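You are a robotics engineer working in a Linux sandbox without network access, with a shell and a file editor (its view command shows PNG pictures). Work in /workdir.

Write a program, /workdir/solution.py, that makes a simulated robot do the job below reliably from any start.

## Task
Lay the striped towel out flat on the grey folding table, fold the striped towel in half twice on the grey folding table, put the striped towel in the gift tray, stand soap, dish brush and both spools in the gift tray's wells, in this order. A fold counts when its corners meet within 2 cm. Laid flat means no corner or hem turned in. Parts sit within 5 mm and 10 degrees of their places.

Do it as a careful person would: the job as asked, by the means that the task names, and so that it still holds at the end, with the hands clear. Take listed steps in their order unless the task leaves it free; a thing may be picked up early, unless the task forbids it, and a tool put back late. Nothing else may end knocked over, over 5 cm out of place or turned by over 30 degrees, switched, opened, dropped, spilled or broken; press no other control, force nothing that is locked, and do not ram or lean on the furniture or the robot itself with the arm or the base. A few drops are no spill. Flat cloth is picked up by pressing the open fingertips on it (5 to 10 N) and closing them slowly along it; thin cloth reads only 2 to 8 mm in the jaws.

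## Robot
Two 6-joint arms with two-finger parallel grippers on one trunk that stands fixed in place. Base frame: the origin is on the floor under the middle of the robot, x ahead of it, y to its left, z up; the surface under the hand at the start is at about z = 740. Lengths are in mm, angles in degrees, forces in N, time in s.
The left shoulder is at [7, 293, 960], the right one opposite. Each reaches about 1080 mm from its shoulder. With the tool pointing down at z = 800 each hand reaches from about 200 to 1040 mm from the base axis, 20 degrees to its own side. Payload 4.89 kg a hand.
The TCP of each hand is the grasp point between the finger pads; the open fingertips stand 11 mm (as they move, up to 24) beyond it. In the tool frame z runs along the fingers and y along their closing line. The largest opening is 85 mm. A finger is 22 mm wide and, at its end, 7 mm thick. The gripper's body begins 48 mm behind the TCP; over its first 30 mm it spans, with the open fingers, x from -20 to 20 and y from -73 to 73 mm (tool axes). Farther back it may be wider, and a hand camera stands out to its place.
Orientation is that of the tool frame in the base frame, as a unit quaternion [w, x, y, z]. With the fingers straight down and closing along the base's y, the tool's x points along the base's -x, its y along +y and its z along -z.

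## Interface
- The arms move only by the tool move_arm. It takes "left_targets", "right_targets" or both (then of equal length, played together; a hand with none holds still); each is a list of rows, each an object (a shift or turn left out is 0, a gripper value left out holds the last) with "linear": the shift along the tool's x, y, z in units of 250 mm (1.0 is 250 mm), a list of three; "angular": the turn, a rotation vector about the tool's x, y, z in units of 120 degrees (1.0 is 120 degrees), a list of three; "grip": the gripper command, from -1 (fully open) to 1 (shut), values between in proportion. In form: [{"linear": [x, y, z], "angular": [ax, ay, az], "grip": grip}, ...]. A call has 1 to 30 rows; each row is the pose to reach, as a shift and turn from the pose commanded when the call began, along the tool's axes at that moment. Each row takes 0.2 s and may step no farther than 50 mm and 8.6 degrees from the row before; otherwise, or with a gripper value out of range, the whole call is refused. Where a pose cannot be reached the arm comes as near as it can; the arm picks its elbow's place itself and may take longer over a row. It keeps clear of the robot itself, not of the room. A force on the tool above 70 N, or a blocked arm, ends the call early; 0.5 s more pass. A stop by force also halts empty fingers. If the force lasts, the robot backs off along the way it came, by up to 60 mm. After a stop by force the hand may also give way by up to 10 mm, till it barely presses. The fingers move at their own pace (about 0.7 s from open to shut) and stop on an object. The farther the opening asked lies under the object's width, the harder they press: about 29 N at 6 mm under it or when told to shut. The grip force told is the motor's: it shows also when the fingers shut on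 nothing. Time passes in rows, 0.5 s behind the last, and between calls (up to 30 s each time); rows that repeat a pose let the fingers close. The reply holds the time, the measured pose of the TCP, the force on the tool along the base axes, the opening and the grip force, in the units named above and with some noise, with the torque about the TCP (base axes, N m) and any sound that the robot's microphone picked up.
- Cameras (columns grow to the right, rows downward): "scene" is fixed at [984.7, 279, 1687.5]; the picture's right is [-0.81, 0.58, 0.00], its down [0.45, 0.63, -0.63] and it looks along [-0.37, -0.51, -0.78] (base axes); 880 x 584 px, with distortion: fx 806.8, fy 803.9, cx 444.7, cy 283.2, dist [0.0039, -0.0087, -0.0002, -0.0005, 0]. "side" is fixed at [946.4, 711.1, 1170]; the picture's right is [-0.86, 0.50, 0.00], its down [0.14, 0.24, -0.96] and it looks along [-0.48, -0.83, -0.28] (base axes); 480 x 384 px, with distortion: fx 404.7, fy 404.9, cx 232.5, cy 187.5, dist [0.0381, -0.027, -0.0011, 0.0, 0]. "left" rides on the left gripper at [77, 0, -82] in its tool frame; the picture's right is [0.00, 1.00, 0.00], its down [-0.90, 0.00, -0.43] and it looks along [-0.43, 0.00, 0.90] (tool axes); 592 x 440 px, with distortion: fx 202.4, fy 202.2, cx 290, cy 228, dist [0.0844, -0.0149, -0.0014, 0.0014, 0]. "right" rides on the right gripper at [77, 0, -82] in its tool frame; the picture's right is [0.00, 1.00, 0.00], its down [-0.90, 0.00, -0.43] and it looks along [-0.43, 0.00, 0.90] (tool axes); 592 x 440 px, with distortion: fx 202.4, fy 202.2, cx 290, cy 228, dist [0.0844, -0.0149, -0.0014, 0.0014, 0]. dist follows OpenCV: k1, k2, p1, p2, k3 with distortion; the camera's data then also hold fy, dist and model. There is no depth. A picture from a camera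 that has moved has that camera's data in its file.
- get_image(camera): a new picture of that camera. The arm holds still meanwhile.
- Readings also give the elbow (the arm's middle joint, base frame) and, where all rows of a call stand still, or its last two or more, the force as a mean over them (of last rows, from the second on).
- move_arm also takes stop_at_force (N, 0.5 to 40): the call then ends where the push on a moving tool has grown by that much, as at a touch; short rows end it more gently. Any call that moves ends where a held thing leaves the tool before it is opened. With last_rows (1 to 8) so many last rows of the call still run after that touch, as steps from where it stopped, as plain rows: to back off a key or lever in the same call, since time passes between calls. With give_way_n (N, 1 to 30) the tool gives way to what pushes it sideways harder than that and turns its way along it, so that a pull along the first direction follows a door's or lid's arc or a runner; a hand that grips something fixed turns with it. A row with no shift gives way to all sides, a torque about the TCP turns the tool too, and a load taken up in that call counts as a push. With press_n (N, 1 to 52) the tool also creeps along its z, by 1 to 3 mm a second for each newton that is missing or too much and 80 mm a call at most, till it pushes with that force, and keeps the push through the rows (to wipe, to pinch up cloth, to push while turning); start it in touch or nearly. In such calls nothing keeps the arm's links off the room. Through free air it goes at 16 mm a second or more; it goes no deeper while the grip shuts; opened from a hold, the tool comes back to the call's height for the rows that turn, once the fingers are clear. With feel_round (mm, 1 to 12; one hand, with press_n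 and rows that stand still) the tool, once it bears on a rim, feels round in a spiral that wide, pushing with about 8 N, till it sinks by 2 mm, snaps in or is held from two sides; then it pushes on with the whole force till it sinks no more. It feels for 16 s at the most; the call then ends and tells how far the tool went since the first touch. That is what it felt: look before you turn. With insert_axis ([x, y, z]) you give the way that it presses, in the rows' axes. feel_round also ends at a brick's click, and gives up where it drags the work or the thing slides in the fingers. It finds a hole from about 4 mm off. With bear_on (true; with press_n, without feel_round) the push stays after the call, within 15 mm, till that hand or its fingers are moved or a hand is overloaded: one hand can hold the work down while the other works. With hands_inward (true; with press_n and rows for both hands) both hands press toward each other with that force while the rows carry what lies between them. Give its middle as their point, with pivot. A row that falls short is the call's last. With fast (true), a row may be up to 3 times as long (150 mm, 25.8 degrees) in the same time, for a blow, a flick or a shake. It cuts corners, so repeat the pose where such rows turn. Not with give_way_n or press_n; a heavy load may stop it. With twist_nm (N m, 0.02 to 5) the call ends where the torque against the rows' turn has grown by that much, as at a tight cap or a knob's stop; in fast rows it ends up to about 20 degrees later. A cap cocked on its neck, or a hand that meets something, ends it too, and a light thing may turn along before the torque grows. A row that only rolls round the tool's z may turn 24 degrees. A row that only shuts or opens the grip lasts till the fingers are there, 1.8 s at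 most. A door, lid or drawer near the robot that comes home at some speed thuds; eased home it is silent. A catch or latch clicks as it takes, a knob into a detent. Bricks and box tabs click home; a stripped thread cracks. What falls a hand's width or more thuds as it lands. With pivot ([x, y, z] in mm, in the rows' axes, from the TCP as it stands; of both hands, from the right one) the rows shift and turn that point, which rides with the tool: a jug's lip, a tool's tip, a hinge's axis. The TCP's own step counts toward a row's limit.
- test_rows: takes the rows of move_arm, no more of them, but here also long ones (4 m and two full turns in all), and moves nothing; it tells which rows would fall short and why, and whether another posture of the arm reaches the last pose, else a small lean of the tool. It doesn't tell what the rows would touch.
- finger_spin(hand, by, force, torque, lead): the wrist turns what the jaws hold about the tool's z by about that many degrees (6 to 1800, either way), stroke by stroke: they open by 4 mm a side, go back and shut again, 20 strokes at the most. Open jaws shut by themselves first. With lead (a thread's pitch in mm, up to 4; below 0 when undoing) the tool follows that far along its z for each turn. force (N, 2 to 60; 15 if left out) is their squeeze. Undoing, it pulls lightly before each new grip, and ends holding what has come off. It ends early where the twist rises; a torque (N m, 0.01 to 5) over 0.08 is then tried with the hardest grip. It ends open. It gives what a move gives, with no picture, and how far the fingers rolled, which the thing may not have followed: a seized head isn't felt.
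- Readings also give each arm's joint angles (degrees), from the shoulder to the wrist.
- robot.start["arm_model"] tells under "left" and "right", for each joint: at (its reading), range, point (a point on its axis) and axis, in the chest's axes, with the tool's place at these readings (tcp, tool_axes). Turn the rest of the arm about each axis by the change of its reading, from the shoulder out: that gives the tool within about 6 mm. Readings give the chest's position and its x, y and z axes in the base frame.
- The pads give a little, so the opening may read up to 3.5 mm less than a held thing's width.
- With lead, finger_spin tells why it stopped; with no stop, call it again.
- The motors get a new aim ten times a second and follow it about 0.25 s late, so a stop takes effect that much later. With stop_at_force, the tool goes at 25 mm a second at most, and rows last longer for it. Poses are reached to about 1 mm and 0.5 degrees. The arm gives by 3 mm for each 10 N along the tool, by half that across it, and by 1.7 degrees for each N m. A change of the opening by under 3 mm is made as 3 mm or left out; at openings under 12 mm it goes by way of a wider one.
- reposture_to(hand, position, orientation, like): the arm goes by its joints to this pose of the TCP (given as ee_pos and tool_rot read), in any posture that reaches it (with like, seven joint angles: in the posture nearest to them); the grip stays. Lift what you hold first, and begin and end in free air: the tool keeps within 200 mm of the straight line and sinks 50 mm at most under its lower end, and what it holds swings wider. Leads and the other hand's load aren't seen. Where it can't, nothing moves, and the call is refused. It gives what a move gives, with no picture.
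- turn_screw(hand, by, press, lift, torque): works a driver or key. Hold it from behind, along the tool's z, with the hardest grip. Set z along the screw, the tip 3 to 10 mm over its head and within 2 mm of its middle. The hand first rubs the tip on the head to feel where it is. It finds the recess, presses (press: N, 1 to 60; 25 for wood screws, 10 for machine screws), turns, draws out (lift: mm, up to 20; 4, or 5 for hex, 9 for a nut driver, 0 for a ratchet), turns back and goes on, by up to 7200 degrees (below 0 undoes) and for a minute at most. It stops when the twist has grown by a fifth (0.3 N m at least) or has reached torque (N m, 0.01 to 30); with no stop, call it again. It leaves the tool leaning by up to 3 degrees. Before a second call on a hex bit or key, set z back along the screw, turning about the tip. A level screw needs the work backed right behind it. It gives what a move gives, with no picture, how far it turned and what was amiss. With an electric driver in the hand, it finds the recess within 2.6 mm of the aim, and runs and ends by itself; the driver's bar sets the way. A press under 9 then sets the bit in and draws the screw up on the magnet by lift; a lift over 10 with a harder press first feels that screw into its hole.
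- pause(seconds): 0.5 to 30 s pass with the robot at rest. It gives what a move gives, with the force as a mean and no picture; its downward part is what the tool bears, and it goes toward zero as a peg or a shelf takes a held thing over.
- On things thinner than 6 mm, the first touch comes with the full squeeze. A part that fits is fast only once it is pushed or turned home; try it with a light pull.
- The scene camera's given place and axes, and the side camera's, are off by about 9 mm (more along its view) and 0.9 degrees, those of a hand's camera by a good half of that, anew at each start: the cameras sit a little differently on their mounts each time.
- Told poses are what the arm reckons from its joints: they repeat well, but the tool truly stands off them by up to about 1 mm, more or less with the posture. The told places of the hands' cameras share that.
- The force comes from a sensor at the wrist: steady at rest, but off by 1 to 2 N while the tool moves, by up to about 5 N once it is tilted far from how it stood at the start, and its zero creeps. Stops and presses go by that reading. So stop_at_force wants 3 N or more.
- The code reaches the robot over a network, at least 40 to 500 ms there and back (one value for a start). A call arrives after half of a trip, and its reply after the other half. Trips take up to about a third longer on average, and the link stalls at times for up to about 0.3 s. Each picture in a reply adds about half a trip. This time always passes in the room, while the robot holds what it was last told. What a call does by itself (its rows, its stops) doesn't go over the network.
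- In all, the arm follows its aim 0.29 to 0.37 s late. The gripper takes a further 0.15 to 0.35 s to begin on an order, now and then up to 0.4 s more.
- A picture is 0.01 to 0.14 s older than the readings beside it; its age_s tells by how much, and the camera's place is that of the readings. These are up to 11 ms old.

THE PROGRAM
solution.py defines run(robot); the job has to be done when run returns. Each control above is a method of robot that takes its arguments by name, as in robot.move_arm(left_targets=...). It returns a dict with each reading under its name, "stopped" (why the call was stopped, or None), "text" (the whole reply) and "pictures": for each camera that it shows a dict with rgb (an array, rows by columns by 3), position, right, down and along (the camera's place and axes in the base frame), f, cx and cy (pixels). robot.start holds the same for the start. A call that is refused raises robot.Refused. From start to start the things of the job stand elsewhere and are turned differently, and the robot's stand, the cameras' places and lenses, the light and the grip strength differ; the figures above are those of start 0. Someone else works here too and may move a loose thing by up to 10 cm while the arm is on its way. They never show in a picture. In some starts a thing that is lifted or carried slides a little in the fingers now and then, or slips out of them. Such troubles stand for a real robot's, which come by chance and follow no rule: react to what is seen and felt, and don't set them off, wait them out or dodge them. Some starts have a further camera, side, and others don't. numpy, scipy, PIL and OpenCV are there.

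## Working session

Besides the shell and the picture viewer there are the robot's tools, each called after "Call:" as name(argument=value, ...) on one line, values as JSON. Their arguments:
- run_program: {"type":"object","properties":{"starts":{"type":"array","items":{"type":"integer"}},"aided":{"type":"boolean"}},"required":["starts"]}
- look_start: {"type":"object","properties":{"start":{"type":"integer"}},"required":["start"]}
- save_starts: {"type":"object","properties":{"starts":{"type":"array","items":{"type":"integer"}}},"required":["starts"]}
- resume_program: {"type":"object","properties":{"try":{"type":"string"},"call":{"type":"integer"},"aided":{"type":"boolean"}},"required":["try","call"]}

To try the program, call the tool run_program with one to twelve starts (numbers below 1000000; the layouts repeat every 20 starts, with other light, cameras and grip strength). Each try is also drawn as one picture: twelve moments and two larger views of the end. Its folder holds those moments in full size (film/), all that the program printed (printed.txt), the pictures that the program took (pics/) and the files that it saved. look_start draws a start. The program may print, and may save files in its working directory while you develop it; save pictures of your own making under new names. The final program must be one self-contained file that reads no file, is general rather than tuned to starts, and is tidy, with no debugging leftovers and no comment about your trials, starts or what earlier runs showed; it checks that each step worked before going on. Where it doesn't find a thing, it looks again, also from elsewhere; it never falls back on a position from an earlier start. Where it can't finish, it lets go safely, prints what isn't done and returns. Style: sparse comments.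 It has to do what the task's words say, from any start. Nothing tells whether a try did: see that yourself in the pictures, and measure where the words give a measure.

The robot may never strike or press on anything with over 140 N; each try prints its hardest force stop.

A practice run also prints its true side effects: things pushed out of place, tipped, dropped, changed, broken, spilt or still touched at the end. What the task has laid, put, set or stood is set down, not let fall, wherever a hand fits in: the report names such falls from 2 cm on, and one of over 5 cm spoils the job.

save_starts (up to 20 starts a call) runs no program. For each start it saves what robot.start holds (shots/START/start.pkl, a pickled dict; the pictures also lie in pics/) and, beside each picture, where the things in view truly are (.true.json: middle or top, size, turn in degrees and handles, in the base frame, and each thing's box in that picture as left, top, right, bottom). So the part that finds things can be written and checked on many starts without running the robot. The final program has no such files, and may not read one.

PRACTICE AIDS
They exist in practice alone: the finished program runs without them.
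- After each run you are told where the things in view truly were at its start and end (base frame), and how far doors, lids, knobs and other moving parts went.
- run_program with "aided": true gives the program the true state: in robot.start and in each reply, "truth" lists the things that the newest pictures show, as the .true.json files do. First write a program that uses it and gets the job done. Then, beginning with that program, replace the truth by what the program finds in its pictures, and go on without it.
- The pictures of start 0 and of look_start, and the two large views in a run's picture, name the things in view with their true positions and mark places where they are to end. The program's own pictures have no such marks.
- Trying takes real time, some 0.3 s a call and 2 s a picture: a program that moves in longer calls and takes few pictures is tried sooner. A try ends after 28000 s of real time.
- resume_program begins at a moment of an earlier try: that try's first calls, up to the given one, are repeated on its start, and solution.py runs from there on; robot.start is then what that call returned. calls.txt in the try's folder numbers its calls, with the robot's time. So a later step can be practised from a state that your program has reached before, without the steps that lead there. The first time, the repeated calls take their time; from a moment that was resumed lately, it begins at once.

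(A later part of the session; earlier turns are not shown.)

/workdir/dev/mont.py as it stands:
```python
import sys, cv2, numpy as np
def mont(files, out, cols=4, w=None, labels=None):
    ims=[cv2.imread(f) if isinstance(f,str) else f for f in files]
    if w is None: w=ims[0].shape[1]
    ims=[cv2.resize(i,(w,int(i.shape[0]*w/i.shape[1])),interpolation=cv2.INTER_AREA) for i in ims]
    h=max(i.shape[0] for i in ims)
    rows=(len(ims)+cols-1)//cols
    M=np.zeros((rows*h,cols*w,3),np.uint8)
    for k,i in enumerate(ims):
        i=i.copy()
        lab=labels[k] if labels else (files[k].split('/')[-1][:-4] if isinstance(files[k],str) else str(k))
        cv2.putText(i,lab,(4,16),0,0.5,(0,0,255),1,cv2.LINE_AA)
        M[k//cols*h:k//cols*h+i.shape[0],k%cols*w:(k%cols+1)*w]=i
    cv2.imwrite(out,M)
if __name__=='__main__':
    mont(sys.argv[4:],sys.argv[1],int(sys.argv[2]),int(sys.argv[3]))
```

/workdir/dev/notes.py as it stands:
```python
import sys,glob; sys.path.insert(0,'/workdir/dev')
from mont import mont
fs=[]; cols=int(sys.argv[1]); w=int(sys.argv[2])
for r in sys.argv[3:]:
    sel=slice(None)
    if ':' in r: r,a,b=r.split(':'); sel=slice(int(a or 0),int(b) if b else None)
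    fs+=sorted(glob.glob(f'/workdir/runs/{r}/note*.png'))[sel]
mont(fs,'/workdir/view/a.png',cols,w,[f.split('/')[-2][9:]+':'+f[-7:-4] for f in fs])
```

```bash
cd /workdir && cat src/50_towel.py
```

```text
LONG, WIDE = 392.0, 263.0
BANDS = [(0, 9)] + [(a + 63.4 * k, b + 63.4 * k) for k in range(4) for a, b in ((23, 32), (40.5, 44.5))] + [(254.5, 263)]


def stripes(v, hem):
    """How blue the towel is at v mm from a hem; hem 0 has the wide stripe next to it."""
    v = WIDE - v if hem else v
    return sum(np.clip(0.5 + np.minimum(v - a, b - v) / 3, 0, 1) for a, b in BANDS)


def disc(radius):
    return cv2.getStructuringElement(cv2.MORPH_ELLIPSE, (2 * int(radius) + 1,) * 2)


def line_up(xy, angles):
    """The bearing along which the points form the sharpest lines."""
    def sharpness(angle):
        counts = np.bincount(np.int32(xy @ heading(angle - 90) + 2000), minlength=1)
        return (ndimage.gaussian_filter1d(np.float32(counts), 1.5) ** 2).sum()

    return max(max(angles, key=sharpness) + np.arange(-2, 2, 0.25), key=sharpness)


class Corner:
    """A corner of the towel: `along` runs down its hem, `inward` across the stripes; `hem` tells the two hems apart."""

    def __init__(self, xy, along, inward, hem=None, score=0.0):
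        self.xy, self.along, self.inward, self.hem, self.score = xy, along, inward, hem, score
        self.whole, self.overhang = False, vec(0, 0)

    def at(self, u, v):
        return self.xy + np.multiply.outer(u, self.along) + np.multiply.outer(v, self.inward)

    def shifted(self, by):
        return Corner(self.xy + by, self.along, self.inward, self.hem, self.score)


class Cloth:
    """The towel as the views show it from above."""

    def __init__(self, views, centre, half, keep_out=None, step=1.5, level=TABLE + 2):
        self.grid = grid = Grid(centre, half, step)
        points = grid.points(level)
        colour, detail, best = np.zeros((*grid.shape, 3), np.float32), np.zeros(grid.shape), np.zeros(grid.shape)
        for view in views:
            values, seen = view.sample(view.log, points)
            seen = cv2.erode(np.uint8(seen), disc(7 / step)) > 0
            if seen.any():
                cool = values[seen][:, 2] - values[seen][:, 0]
                values -= np.median(values[seen][cool > np.percentile(cool, 75) - 0.25], axis=0)
                grey = values[..., :2].mean(2)
                fine = cv2.GaussianBlur(np.abs(cv2.GaussianBlur(grey, (0, 0), 0.9 / step) - cv2.GaussianBlur(grey, (0, 0), 2.2 / step)), (0, 0), 2 / step)
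                nearness = seen / np.linalg.norm(points - view.pose()[0], axis=2)
                better = nearness > best
                colour[better], best[better] = values[better], nearness[better]
                detail[better] = fine[better] / (np.percentile(fine[seen], 25) + 1e-3)
        self.seen, self.colour = best > 0, colour
        usable = self.seen if keep_out is None else self.seen & ~keep_out(points)
        tint = cv2.GaussianBlur(colour[..., 2] - colour[..., 0], (0, 0), 0.8 / step)
        ground = cv2.blur(cv2.morphologyEx(np.maximum(tint, -0.1), cv2.MORPH_OPEN, disc(12 / step)), (9, 9))
        blue = (tint - np.minimum(ground, 0.2)) * (colour[..., 2] > -1.3)
        full = np.clip(0.8 * cv2.dilate(blue, disc(15 / step)), 0.3, 0.9)
        blue = np.clip((blue - 0.06) / (full - 0.06), 0, 1) * usable
        lines = cv2.morphologyEx(np.uint8(blue > 0.55), cv2.MORPH_OPEN, np.ones((2, 2)))
        lines &= np.uint8(ndimage.binary_dilation(cv2.erode(lines, disc(14 / step)), iterations=int(30 / step)) == 0)
        labels, count = ndimage.label(cv2.dilate(lines, disc(30 / step)))
        near = labels == 1 + np.argmax(ndimage.sum(lines, labels, range(1, count + 1))) if count else labels > 0
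        self.blue, self.lines = blue * near, lines * near
        wood = cv2.morphologyEx(np.uint8(tint < -0.4), cv2.MORPH_OPEN, disc(8 / step))
        outline = (detail > 3.5) & (cv2.dilate(np.uint8(near), disc(22 / step)) > cv2.dilate(wood, disc(12 / step))) & usable
        body = ndimage.binary_fill_holes(cv2.morphologyEx(np.uint8(outline), cv2.MORPH_CLOSE, disc(6 / step)))
        body = cv2.dilate(cv2.erode(np.uint8(body), disc(12 / step)), disc(6 / step))
        labels, _ = ndimage.label(body | cv2.morphologyEx(self.lines, cv2.MORPH_CLOSE, disc(9 / step)))
        self.mask = ndimage.binary_fill_holes(np.isin(labels, labels[self.lines > 0]))
        self.points = grid.xy(np.argwhere(self.mask))
        self.area = cv2.morphologyEx(np.uint8(self.mask), cv2.MORPH_CLOSE, disc(29 / step), borderValue=0).sum() * step ** 2
        rim = cv2.dilate(np.uint8(self.mask), disc(6 / step)) > 0
        self.whole = self.area > 4000 and self.seen[rim].all() and not (rim[[0, -1]].any() or rim[:, [0, -1]].any())

    def value(self, image, xy):
        return ndimage.map_coordinates(np.float32(image), np.moveaxis(self.grid.cell(xy), -1, 0), order=1)

    def corners(self):
        """Corners that lie open, best first, found by the pattern of stripe ends."""
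        def pattern(u, v, hem):
            return np.clip(0.5 + u / 3, 0, 1) * stripes(v, hem)

        def likeness(x, hem, flip):
            corner = Corner(x[:2], x[4] * heading(x[2]), x[5] * flip * heading(x[2] + 90 + x[3]), hem)
            return corner, self.value(smooth, corner.at(u, v)).ravel()

        if not self.lines.any():
            return []
        rows, columns = (slice(max(i.min() - 12, 0), i.max() + 12, 2) for i in np.nonzero(self.lines))
        smooth = cv2.GaussianBlur(np.float32(self.blue), (0, 0), 1 / self.grid.step)
        coarse = cv2.GaussianBlur(smooth, (0, 0), 1.5 / self.grid.step)[rows, columns]
        cells = np.moveaxis(np.indices((49, 49)) - 24, 0, -1) * 2 * self.grid.step
        seeds = []
        for flip, angle in product((1, -1), range(0, 360, 10)):
            u, v = cells @ heading(angle), cells @ heading(angle + 90) * flip
            inside = np.float32((u > -14) & (u < 34) & (v > -14) & (v < 54))
            total, square = (cv2.filter2D(m, -1, inside, borderType=cv2.BORDER_CONSTANT) for m in (coarse, coarse ** 2))
            spread = np.sqrt(np.maximum(square - total ** 2 / inside.sum(), 0) + 3)
            for hem in (0, 1):
                kernel = pattern(u, v, hem) * inside
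                kernel = np.float32(unit(kernel - kernel.sum() / inside.sum() * inside))
                score = cv2.filter2D(coarse, -1, kernel, borderType=cv2.BORDER_CONSTANT) / spread
                for i, j in np.argwhere((score == cv2.dilate(score, np.ones((9, 9)))) & (score > 0.5)):
                    seeds.append((score[i, j], self.grid.xy((rows.start + 2 * i, columns.start + 2 * j)), angle, hem, flip))
        u, v = np.meshgrid(np.arange(-14, 34, 2.0), np.arange(-14, 54, 1.5))
        found, tried = [], []
        for _, xy, angle, hem, flip in sorted(seeds, key=lambda s: -s[0]):
            if len(tried) < 40 and not any(length(xy - t[0]) < 14 and abs(wrap(angle - t[1])) < 25 and t[2:] == (hem, flip) for t in tried):
                tried.append((xy, angle, hem, flip))
                wanted = pattern(u, v, hem).ravel()
                x = least_squares(lambda x: np.r_[likeness(np.r_[x[:4], 1, x[4]], hem, flip)[1] - wanted, x[3] / 15, (x[4] - 1) * 12],
                                  vec(*xy, angle, 0, 1), x_scale=(1, 1, 2, 2, 0.02), diff_step=None, max_nfev=12).x
                corner, seen = likeness(np.r_[x[:4], 1, x[4]], hem, flip)
                beyond = self.value(self.mask, corner.at(u, v)[(u < -7) | (v < -7)]).mean()
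                corner.score = unit(seen - seen.mean()) @ unit(wanted - wanted.mean()) - abs(x[3]) / 300 - 0.08 * beyond
                corner.whole = corner.score > 0.88 and self.value(self.blue, corner.at(*np.mgrid[2:9, 2:7])).mean() > 0.7
                corner.inward = unit(corner.inward)
                found.append(corner)
        found.sort(key=lambda c: -c.score)
        return [c for i, c in enumerate(found) if all(length(c.xy - d.xy) > 25 for d in found[:i])]

    def top_corner(self, guess, reach=30):
        """The corner of the uppermost layer near a guess, told by its stripes alone, as lower layers may stand out."""
        def likeness(corner, u, v):
            weight = np.exp(-v / 70) * self.value(self.seen, corner.at(u, v))
            pair = [self.value(self.blue, corner.at(u, v)), np.clip(0.5 + u / 3, 0, 1) * stripes(v, corner.hem)]
            a, b = (unit((weight * (p - (weight * p).sum() / (weight.sum() + 1))).ravel()) for p in pair)
            return a @ b

        xy, shifts = self.grid.xy(np.argwhere(self.lines)), np.arange(-reach, reach + 0.1, 0.5)
        angle = line_up(xy[np.linalg.norm(xy - guess.at(45, 58), axis=1) < 55], bearing(guess.along) + np.arange(-14, 15, 2))
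        best = Corner(guess.xy, heading(angle), heading(angle + 90) * np.sign(heading(angle + 90) @ guess.inward))
        inner, end = np.mgrid[18:45:4, 11:112], np.mgrid[-12:26, 11:56:1.5]
        for _ in range(2):
            best = max((Corner(best.at(0, k), best.along, best.inward, hem) for k in shifts for hem in (0, 1) if guess.hem in (hem, None)),
                       key=lambda c: likeness(c, *inner))
            best = max((best.shifted(k * best.along) for k in shifts), key=lambda c: likeness(c, *end))
            shifts = shifts[np.abs(shifts) < 6]
        best = max((best.shifted(k * best.inward) for k in shifts / 2), key=lambda c: likeness(c, *np.mgrid[4:26, 11:56:0.5]))
        best.score = likeness(best, *end)
        uv = (xy - best.xy) @ np.c_[best.along, best.inward]
        uv = uv[np.all(np.abs(uv - (19, 0)) < (51, 48), axis=1)]
        best.overhang = -np.percentile(uv, 1, axis=0) if len(uv) else vec(99, 99)
        return best

    def hem_end(self, corner):
        """Follows the hem from a corner; gives the place where it ends and how long it was."""
        p, angle, trail = corner.at(12, 4.5), bearing(corner.along), []
        side = np.sign(corner.along[0] * corner.inward[1] - corner.along[1] * corner.inward[0])
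        ahead, turns = np.arange(4, 17, 3)[:, None], np.arange(-24, 25, 4)
        while len(trail) < (LONG - 12) / 6:
            fits = []
            for t in turns:
                line, across = p + ahead * heading(angle + t), heading(angle + t + 90)
                middle = np.mean([self.value(self.blue, line + k * across) for k in (-2, 0, 2)])
                fits.append((middle - 0.25 * self.value(self.blue, line + 10 * side * across).mean() - abs(t) / 250, t, middle))
            _, t, middle = max(fits)
            if middle < 0.35:
                break
            p, angle = p + 6 * heading(angle + t), angle + 0.6 * t
            trail.append(p)
        if len(trail) < 10:
            return None, 0
        along = unit(trail[-10] - trail[-2])
        inward = side * vec(along[1], -along[0])
        return Corner(trail[-1] - 4.5 * inward - 6 * along, along, inward, corner.hem), 18 + 6 * len(trail)

    def tips(self):
        """The points of the outline that stick out, the sharpest first."""
        mask = np.float32(self.mask)
        around = disc(45 / self.grid.step).astype(np.float32)
        crowd = cv2.filter2D(mask, -1, around / around.sum(), borderType=cv2.BORDER_CONSTANT)
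        edge = np.argwhere(self.mask & (cv2.erode(np.uint8(self.mask), disc(1)) == 0))
        xy, blue = self.grid.xy(edge), cv2.dilate(self.lines, disc(5 / self.grid.step))
        far = np.linalg.norm(xy - self.points.mean(0), axis=1)
        tips = []
        for i in np.argsort(crowd[tuple(edge.T)] - 0.25 * far / far.max() - 0.05 * blue[tuple(edge.T)]):
            if len(tips) < 6 and all(length(xy[i] - t) > 70 for t in tips):
                tips.append(xy[i])
        return tips

    def spot(self, tip, opening, way=None):
        """The place and closing line nearest the tip at which both fingertips come down on cloth."""
        near = self.points[np.linalg.norm(self.points - tip, axis=1) < 75][::3]
        best = (np.inf, None, None)
        for angle in range(0, 180, 15) if len(near) else ():
            d, across = heading(angle), heading(angle + 90)
            pads = [np.mean([self.value(self.mask, near + s * (opening / 2 + 8) * d + k * across) for k in (-9, -4, 0, 4, 9)], axis=0) for s in (-1, 1)]
            cost = np.linalg.norm(near - tip, axis=1) + 60 * (1 - np.minimum(*pads)) + 1000 * (np.minimum(*pads) < 0.55)
            cost += 0 if way is None else 30 * (1 - abs(d @ way))
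            if cost.min() < min(best[0], 1000):
                best = cost.min(), near[cost.argmin()], d if way is None or d @ way > 0 else -d
        return best[1:]

    def sheet(self):
        """Where the four corners belong, a hem's pair first, if the towel lies nearly open with its stripes along y."""
        if self.area < 0.86 * LONG * WIDE:
            return None
        pack = Pack(self)
        u = (pack.low[0] + pack.high[0]) / 2
        near, far = np.median([pack.extent(1, u + k) for k in (-120, -60, 0, 60, 120)], axis=0)
        if abs(pack.high[0] - pack.low[0] - LONG) < 40 and abs(far - near - WIDE) < 25 and abs(pack.along[0]) < 0.35:
            return pack.at(u + LONG / 2 * vec(-1, 1, 1, -1), (near + far) / 2 + WIDE / 2 * vec(1, 1, -1, -1))


class Pack:
    """The folded towel, measured along its stripes (u, which grows with y) and across them (v, which grows with x)."""

    def __init__(self, cloth):
        self.cloth, xy = cloth, cloth.grid.xy(np.argwhere(cloth.lines))
        angle = line_up(xy, range(0, 180, 2))
        self.along, self.across = heading(angle), heading(angle - 90)
        self.uv = np.c_[xy @ self.along, xy @ self.across]
        self.low, self.high = np.percentile(self.uv, (0.3, 99.7), axis=0)
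        self.size, self.middle = self.high - self.low, self.at(*(self.low + self.high) / 2)

    def at(self, u, v):
        return np.multiply.outer(u, self.along) + np.multiply.outer(v, self.across)

    def extent(self, axis, at, half=12):
        """The outermost blue along an axis, in the strip at a place on the other axis."""
        strip = self.uv[np.abs(self.uv[:, 1 - axis] - at) < half, axis]
        return np.percentile(strip, (0.5, 99.5)) if len(strip) else vec(0, 0)

    def corner(self, left, far):
        ends = self.low, self.high
        return Corner(self.at(ends[left][0], ends[far][1]), -self.along if left else self.along, -self.across if far else self.across)
```

```bash
cd /workdir && ls runs/083_start264/note*.png | wc -l; ls runs/083_start262/note*.png | wc -l; ls runs/083_start269/note*.png | wc -l; python3 dev/notes.py 5 360 083_start264:-8:-2 083_start269:-5 083_start262:-14
```

```text
21
37
28Traceback (most recent call last):
  File "/workdir/dev/notes.py", line 6, in <module>
    if ':' in r: r,a,b=r.split(':'); sel=slice(int(a or 0),int(b) if b else None)
                 ^^^^^
ValueError: not enough values to unpack (expected 3, got 2)
```

View /workdir/view/a.png

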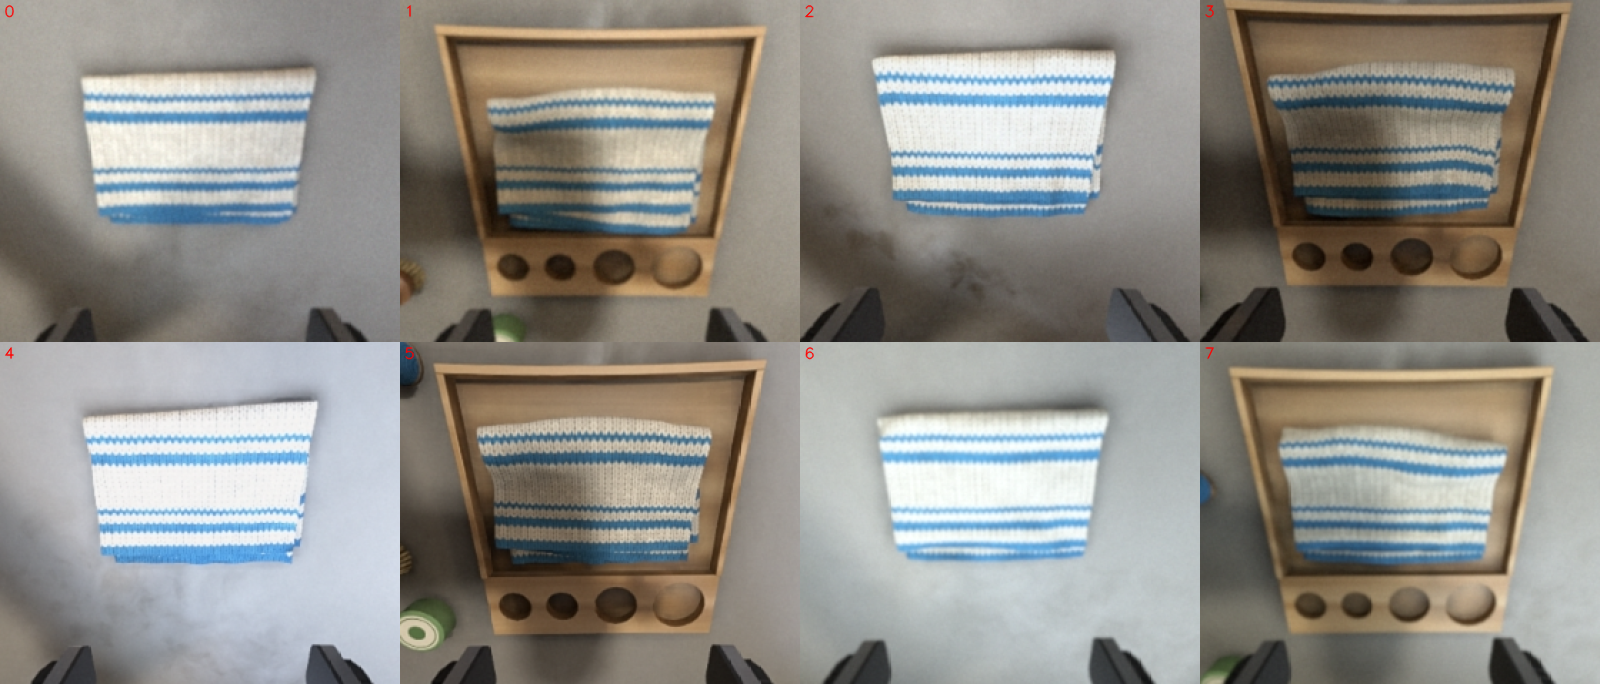

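```bash
cd /workdir && python3 dev/notes.py 5 360 083_start264:-8:-2 083_start269:-10:-6 083_start262:-20:
```

```text
(no output)
```

View /workdir/view/a.png

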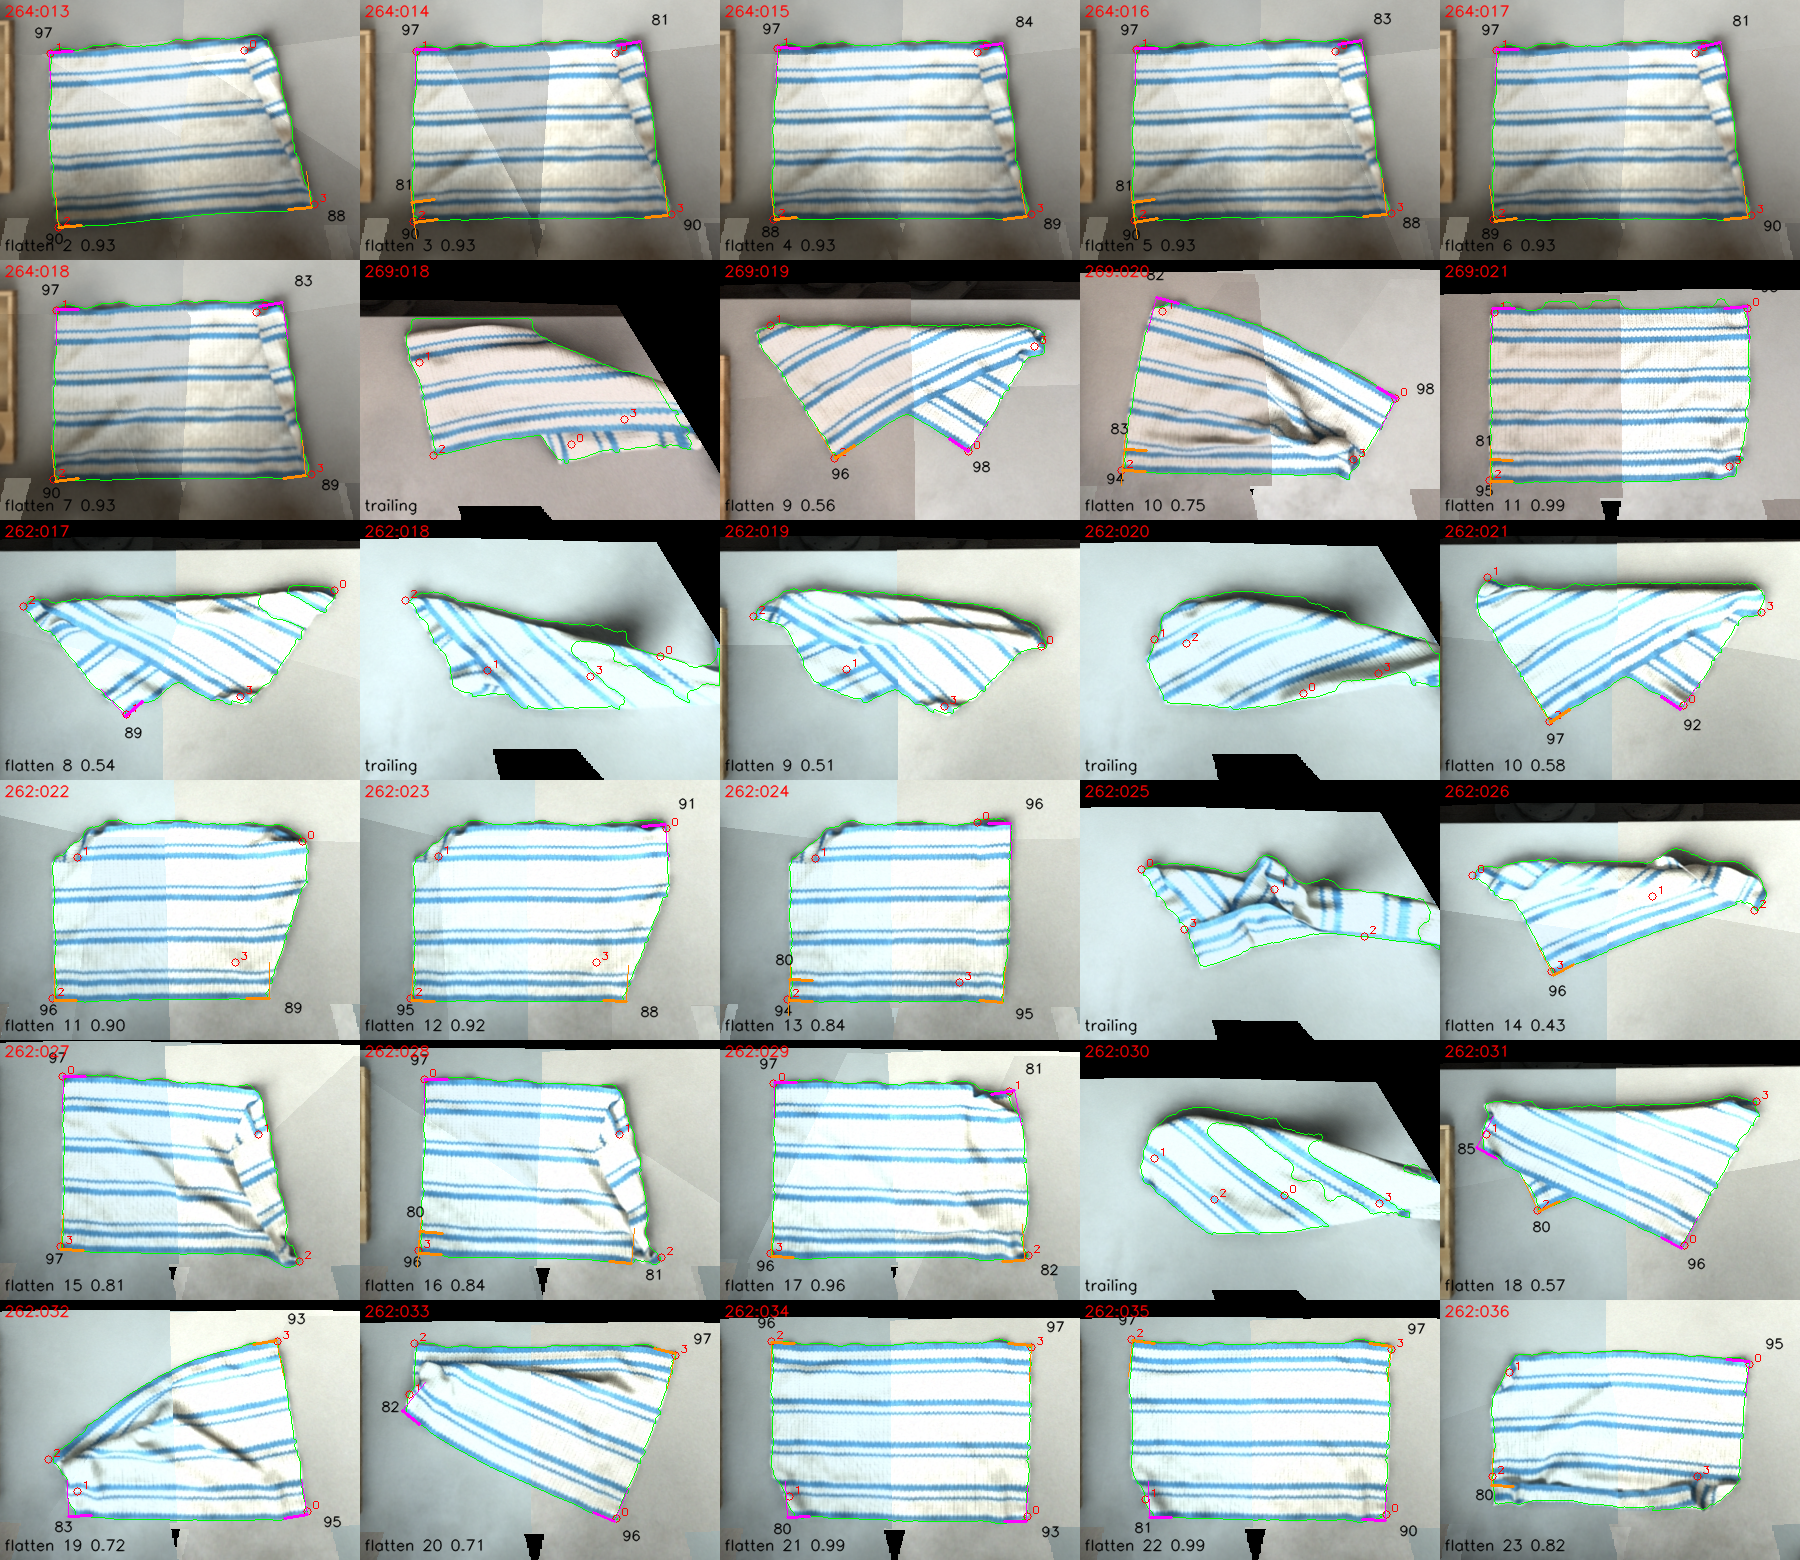

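```bash
cd /workdir && ls runs | cut -d_ -f1 | uniq -c | tail -22 | awk '{printf "%s:%s ",$2,$1}'; echo; cat dev/fl.py; for r in 076 075 074; do python3 dev/fl.py $r 2>&1 | sed 's/|[0-9]* /|/g' | cut -c1-260; done | head -90
```

```text
062:1 063:1 064:1 065:1 066:1 067:1 068:1 069:1 070:1 071:1 072:12 073:1 074:1 075:1 076:12 077:1 078:12 079:1 080:1 081:12 082:12 083:12 
import sys,re,glob,numpy as np
# compact flatten history: true hem lengths and widths at each look
for run in sys.argv[1:]:
  for d in sorted(glob.glob('/workdir/runs/%s*'%run)):
    out=[]
    for l in open(d+'/log.txt'):
        m=re.match(r'TOWEL (\d+)s (\w+) (.*?) ?(\[\[\d+, -?\d+, \d+\].*?\]\]) open ([\d.]+)',l)
        if not m: continue
        t,tag,rest,C,op=m.groups(); C=np.array(eval(C)); L=lambda i,j:int(np.linalg.norm(C[i]-C[j]))
        if tag=='flatten': out.append('|%s A%s'%(t,rest.split()[1][1:]))
        elif tag=='span': out.append(rest)
        elif tag=='pair': out.append('p'+('U' if rest.endswith('1') and 'under 1' in rest else '')+('0' if 'side 0' in rest else ''))
        elif tag=='trailing': out.append('hang')
        elif tag=='smooth': out.append('s%d'%(rest.split('whole')[1].count(',')+1))
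        elif tag=='edges': out.append('FLAT%s'%t)
        elif tag=='unfold': out.append(('\n    U' if 'first' in rest else '')+rest.split()[-1])
        elif tag=='setback': out.append('X')
    print(d.split('start')[-1],' '.join(out))
200 |A.21 hang 380 |A.42 p 272 |A.88 s1 p 285 |A.00 s4 s4 FLAT221 
    U0.0 
    U2.4 |A.29 hang 289 |A.62 p 287 |A.62 p 287 |A.62 hang 407 |A.62 p 260 |A.97 s3 s4 s4 s4 s4 FLAT808
201 |A.22 hang 385 |A.59 p 271 |A.99 s4 s4 s4 FLAT184 X 
    U2.1 2.3 333 |A.01 s4 s4 FLAT448 X 
    U2.3 |A.32 hang 368 |A.61 p 286 |A.99 s4 s4 FLAT693 X
202 |A.23 hang 336 |A.40 hang 300 |A.41 hang 315 |A.54 p 285 |A.59 p 300 |A.55 p 315 |A.54 hang |A.33 hang 229 |A.41 hang 393 |A.41 hang 381 |A.38 hang 359 |A.58 p 285
203 |A.25 hang 350 |A.51 p 286 |A.43 p 270 |A.43 hang 308 |A.99 s4 s4 s4 FLAT276 X 
    U7.1 |A.25 hang |A.27 hang 340 |A.68 p 214 |A.91 s3 p 286 |A.96 s3 p 286 |A.97 s3 p 286 |A.96 s3 p 286
204 |A.27 hang 310 |A.39 hang 388 |A.61 p 286 |A.99 s4 s4 FLAT214 
    U6.7 2.4 203 |A.48 p 229 |A.82 p 258 |A.85 p 214 |A.85 pU 229 |A.70 p 216 |A.84 p 231 |A.80 pU 214 |A.67 p 230 |A.81 hang 421
205 |A.19 hang 362 |A.54 p 291 |A.97 s3 s4 s4 FLAT178 X 
    U1.1 |A.27 hang 226 |A.39 hang 230 |A.37 hang 218 |A.34 hang 399 |A.44 p 277 |A.41 p 270 |A.40 hang |A.29 hang |A.21 hang |A.21 hang 318
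206 |A.20 hang 246 |A.45 hang 402 |A.63 p 257 |A.00 s4 s4 FLAT227 
    U2.5 |A.29 hang 392 |A.54 p 296 |A.99 s4 s4 FLAT581 X
207 |A.26 hang 372 |A.53 p 286 |A.95 s3 s3 s3 pU 286 |A.80 p 285 |A.01 s4 s4 FLAT285 X 
    U6.8 |A.25 hang 402 |A.49 hang 402 |A.61 p 291 |A.98 s3 s3 pU 286 |A.81 p 286 |A.00 s4 s4 FLAT739
208 |A.26 hang 383 |A.46 p 292 |A.92 s2 p 302 |A.94 s3 p 291 |A.99 s3 s3 pU 286 |A.83 p 288 |A.01 s3 s4 s4 FLAT370 X 
    U7.9 |A.28 hang 359 |A.49 hang 336 |A.54 hang 351 |A.56 p0 |A.54 hang 415
209 |A.25 |A.25 hang 411 |A.73 p 302 |A.01 s2 s2 pU 291 |A.80 p 286 |A.02 s3 s4 s4 s4 FLAT325 
    U2.5 7.6 195 |A.55 hang 315 |A.44 p 199 |A.75 p 215 |A.81 p 243
210 |A.24 hang 276 |A.55 p 200 |A.54 p 227 |A.62 p 218 |A.68 hang 408 |A.51 hang 375 |A.56 p 285 |A.74 p0 |A.76 p 271 |A.92 s3 p0 |A.90 s3 p0 |A.88 p 228 |A.89 pU 258 |A.72 hang 328 |A.56 p 247 |A.92 s3 p 285 |A.96 s4 s4 FLAT732 X
211 |A.26 hang 323 |A.55 p 286 |A.64 hang 394 |A.48 p 286 |A.97 s4 s4 FLAT260 
    U2.3 2.0 332 |A.01 s4 s4 FLAT522 X 
    U0.0 
    U0.0 |A.25 hang |A.20 hang X
51 
    U0.0 
    U1.9 8.4 338 |A.95 s3 s3 s4 s4 FLAT398
51 
```

```bash
cd /workdir && for r in 078 072; do python3 dev/fl.py $r 2>&1 | sed 's/|[0-9]* /|/g' | cut -c1-240; done | head -80; python3 dev/fl.py 083 | sed 's/|[0-9]* /|/g' | grep -A1 "^262\|^269" | cut -c1-700
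```

```text
212 |A.23 hang 307 |A.55 p 243 |A.88 p 243 |A.88 p 228 |A.89 pU 244 |A.71 p 241 |A.84 p 256 |A.87 pU 286 |A.70 hang 316 |A.38 hang 365 |A.36 hang 359 |A.68 p 243 |A.90 p 244
213 |A.20 hang 402 |A.55 p 271 |A.95 s3 p 286 |A.99 s4 s4 s4 FLAT236 X 
    U6.5 |A.21 hang |A.28 hang 242 |A.43 hang 191 |A.42 hang 253 |A.71 hang 352
214 |A.25 hang 372 |A.55 p 285 |A.98 s3 s4 s4 s4 FLAT214 
    U2.4 6.0 331 |A.61 p 264 |A.60 p 306 |A.00 s4 s4 FLAT586 X
215 |A.23 hang 368 |A.51 p 290 |A.95 s3 s4 s4 FLAT180 
    U2.4 2.4 328 |A.00 s3 s4 s4 s4 FLAT493 p 286 |A.01 s4 FLAT548 X
216 |A.24 hang 316 |A.02 s4 s4 s4 FLAT134 X 
    U0.0 
    U2.1 2.4 285 |A.00 s3 s4 s4 s4 p 285 |A.00 s4 s4 s4 p 271 |A.99 s4 s4 s4 s4 s4 p 286 |A.00 s4 s4 s4 p 271 |A.00 s4 s4 s4 pU 285 |A.81 p 271
217 |A.23 hang 418 |A.43 hang 396 |A.62 p 242 |A.75 p 285 |A.00 s3 s4 s4 s4 s4 FLAT297 
    U2.5 2.0 343 |A.97 s4 s4 s4 s4 FLAT603 X
218 |A.24 hang 378 |A.55 p 286 |A.99 s4 s4 FLAT201 X 
    U4.7 1.6 210 |A.47 hang 297 |A.88 s3 p 273 |A.93 s4 s4 s4 s4 s4 pU 256 |A.80 p 285 |A.02 s4 s4 FLAT761 X
219 |A.19 hang 379 |A.53 p 272 |A.97 s4 s4 s4 FLAT188 X 
    U1.5 |A.17 hang 232 |A.30 hang 412 |A.49 hang 289 |A.91 s3 p 242 |A.93 s4 s4 s4 s4 pU 285
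220 |A.21 hang 240 |A.48 hang 388 |A.42 p 272 |A.80 p 286 |A.00 s4 s4 s4 s4 FLAT315 
    U2.4 1.7 342 |A.00 s4 s4 s4 FLAT617 X
221 |A.22 hang 363 |A.43 p 246 |A.73 p 286 |A.99 s4 s4 FLAT186 X 
    U0.0 
    U0.0 |A.29 hang 213 |A.55 p X |A.54 hang 390 |A.52 p 285 |A.91 s3 p 286 |A.99 s4 s4 FLAT588 X
222 |A.23 hang 346 |A.54 p 286 |A.78 p 285 |A.01 s4 FLAT199 
    U2.3 3.4 187 |A.46 hang 402 |A.61 hang 341 |A.54 p 258
223 |A.27 hang 305 |A.49 hang 414 |A.63 p 301 |A.00 s4 s4 FLAT233 
    U2.9 9.0 |A.28 hang |A.25 hang 330 |A.39 p 216 |A.79 p 200
80 |A.21 hang 312 |A.51 p 416 |A.61 p 285 |A.94 s4 s4 s4 FLAT214 X w3.2 hang 268 |A.56 hang 343 |A.51 p 213 |A.87 p 301 |A.89 p 242 |A.94 s1 p 255 |A.87 s1 pU 292 |A.66 p 300 |A.92 s2 s1 p 256 |A.94 s3 p 256 |A.93 s3 pU 271 |A.70 hang |A.39
81 |A.22 hang 399 |A.44 p 270 |A.69 p 228 |A.77 p 242 |A.87 s3 p 271 |A.99 s3 s3 pU 286 |A.84 p 287 |A.99 s4 s4 FLAT336 X w1.6 hang 452 |A.33 hang 319 |A.45 hang |A.63 p 213 |A.93 s1 p 286 |A.95 s2 p 285 |A.96 s3 p 286 |A.98 s3 p 286 |A.98 
82 |A.23 hang 373 |A.58 p |A.19 hang 370 |A.52 p 293 |A.97 s3 s4 s4 s4 FLAT281 X w1.5 hang 347 |A.48 p 257 |A.95 s3 s3 s4 s4 s4 s4 s4 pU 286 |A.82 p 286 |A.99 s4 s4 s4 FLAT649 X
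83 |A.25 hang 343 |A.48 p 271 |A.45 hang 290 |A.84 p 286 |A.99 s4 s4 FLAT275 X w0.0 w4.0 |A.51 hang |A.24 hang 238 |A.36 hang 375 |A.49 p 286 |A.96 s4 s4 FLAT730 X
84 |A.26 hang 302 |A.38 p 244 |A.88 s2 p 243 |A.95 s4 s3 p 286 |A.94 s4 s4 s4 pU 287 |A.82 p 286 |A.00 s4 s4 FLAT468 X w2.5 hang 414 |A.63 p 287 |A.00 s4 s4 s4 FLAT924 X
85 |A.19 hang 342 |A.56 hang 420 |A.62 p 286 |A.98 s4 s4 s4 FLAT247 X w0.0 w2.5 hang 434 |A.64 p 285 |A.00 s4 s4 s4 FLAT476 X w2.5 hang 411 |A.58 p 272 |A.88 p 286 |A.00 s4 s4 s4 FLAT714 X
86 |A.21 hang 353 |A.58 p 229 |A.89 s2 p 213 |A.89 p 213 |A.89 s2 pU 213 |A.77 p 286 |A.99 s3 p 286 |A.00 s3 p 287 |A.01 s3 s2 pU 286 |A.82 p 271 |A.00 s3 p 287 |A.99 s3 s3 pU 271 |A.78 hang 391 |A.41 hang 279 |A.75 p 286 |A.00 s3 s4 s4 FLA
87 |A.25 hang 325 |A.43 p 258 |A.97 s2 s3 s4 s4 s4 FLAT203 X w2.5 hang 367 |A.54 hang 366 |A.38 p 285 |A.99 s4 s4 FLAT456 X w1.1 hang |A.20 hang 379 |A.54 p 282 |A.86 p 285 |A.98 s4 s4 FLAT721 X
88 |A.26 hang 405 |A.47 p 282 |A.99 s4 s4 FLAT159 X w2.4 hang 423 |A.63 p 284 |A.98 s3 s4 s4 s4 FLAT403 X w0.0 w2.4 hang 423 |A.61 p 286 |A.00 s3 s4 s4 s4 FLAT668 X
89 |A.25 |A.25 hang 396 |A.70 p 256 |A.00 s4 s4 FLAT178 X w1.5 hang 455 |A.54 p 284 |A.44 hang 367 |A.53 p 285 |A.44 hang 383 |A.56 p 270 |A.82 p 286 |A.87 s2 p 297 |A.98 s3 s3 pU 286 |A.81 p 314 |A.99 s3 s1 p 285 |A.00 s3 s4 s4 s4 FLAT835 
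90 |A.26 hang 344 |A.47 p 286 |A.98 s3 s4 s4 FLAT174 X w1.6 hang 435 |A.50 hang 404 |A.62 p 286 |A.01 s4 s4 FLAT438 X w2.4 hang 413 |A.63 p 258 |A.00 s4 s4 FLAT719 X
91 |A.27 hang 400 |A.36 p 298 |A.39 hang 366 |A.61 p 258 |A.97 s3 s4 s4 FLAT266 w2.0 hang 389 |A.57 p 270 |A.41 hang 385 |A.55 hang 274 |A.45 p 282 |A.92 s2 p 243 |A.92 s2 p 272 |A.94 s2 pU 286 |A.86 p 289 |A.94 s2 s3 s4 s4 s4 FLAT1076 X
262 |A.23 hang 386 |A.43 p 284 |A.93 s3 p 285 |A.96 s3 p 285 |A.01 s3 s4 s4 FLAT286 X 
    U7.1 2.0 206 |A.75 p 213 |A.80 p 201 |A.83 hang 387 |A.46 hang 397 |A.61 p 273 |A.89 p |A.82 p 257 |A.87 hang 417 |A.54 hang 392 |A.51 hang 359 |A.58 p 216 |A.90 s1 p 212 |A.92 s1 p 212 |A.84 hang 377 |A.43 p 213 |A.81 p 258 |A.84 p 229 |A.96 s2 hang 370 |A.57 p 243 |A.72 p 298 |A.71 p 289 |A.99 s3 p 284 |A.99 s3 s2 pU 284 |A.82 p 256
--
269 |A.25 hang 356 |A.56 p 284 |A.02 s4 s4 FLAT178 X 
    U2.8 2.0 226 |A.28 hang 230 |A.52 hang |A.45 p 272 |A.54 hang 323 |A.45 p 257 |A.75 hang 384 |A.62 p 297 |A.45 hang 350 |A.41 hang 339 |A.56 p 272 |A.75 p 285 |A.99 s2 s3 s4 s2 s3 pU 284 |A.80 p 285 |A.99 s2 s2 pU 285 |A.80 p 285 |A.00 s2 s3 s4 s3 pU 286 |A.84 p 286 |A.99 s3 s4 s4 s4 s4 FLAT1475 X
```

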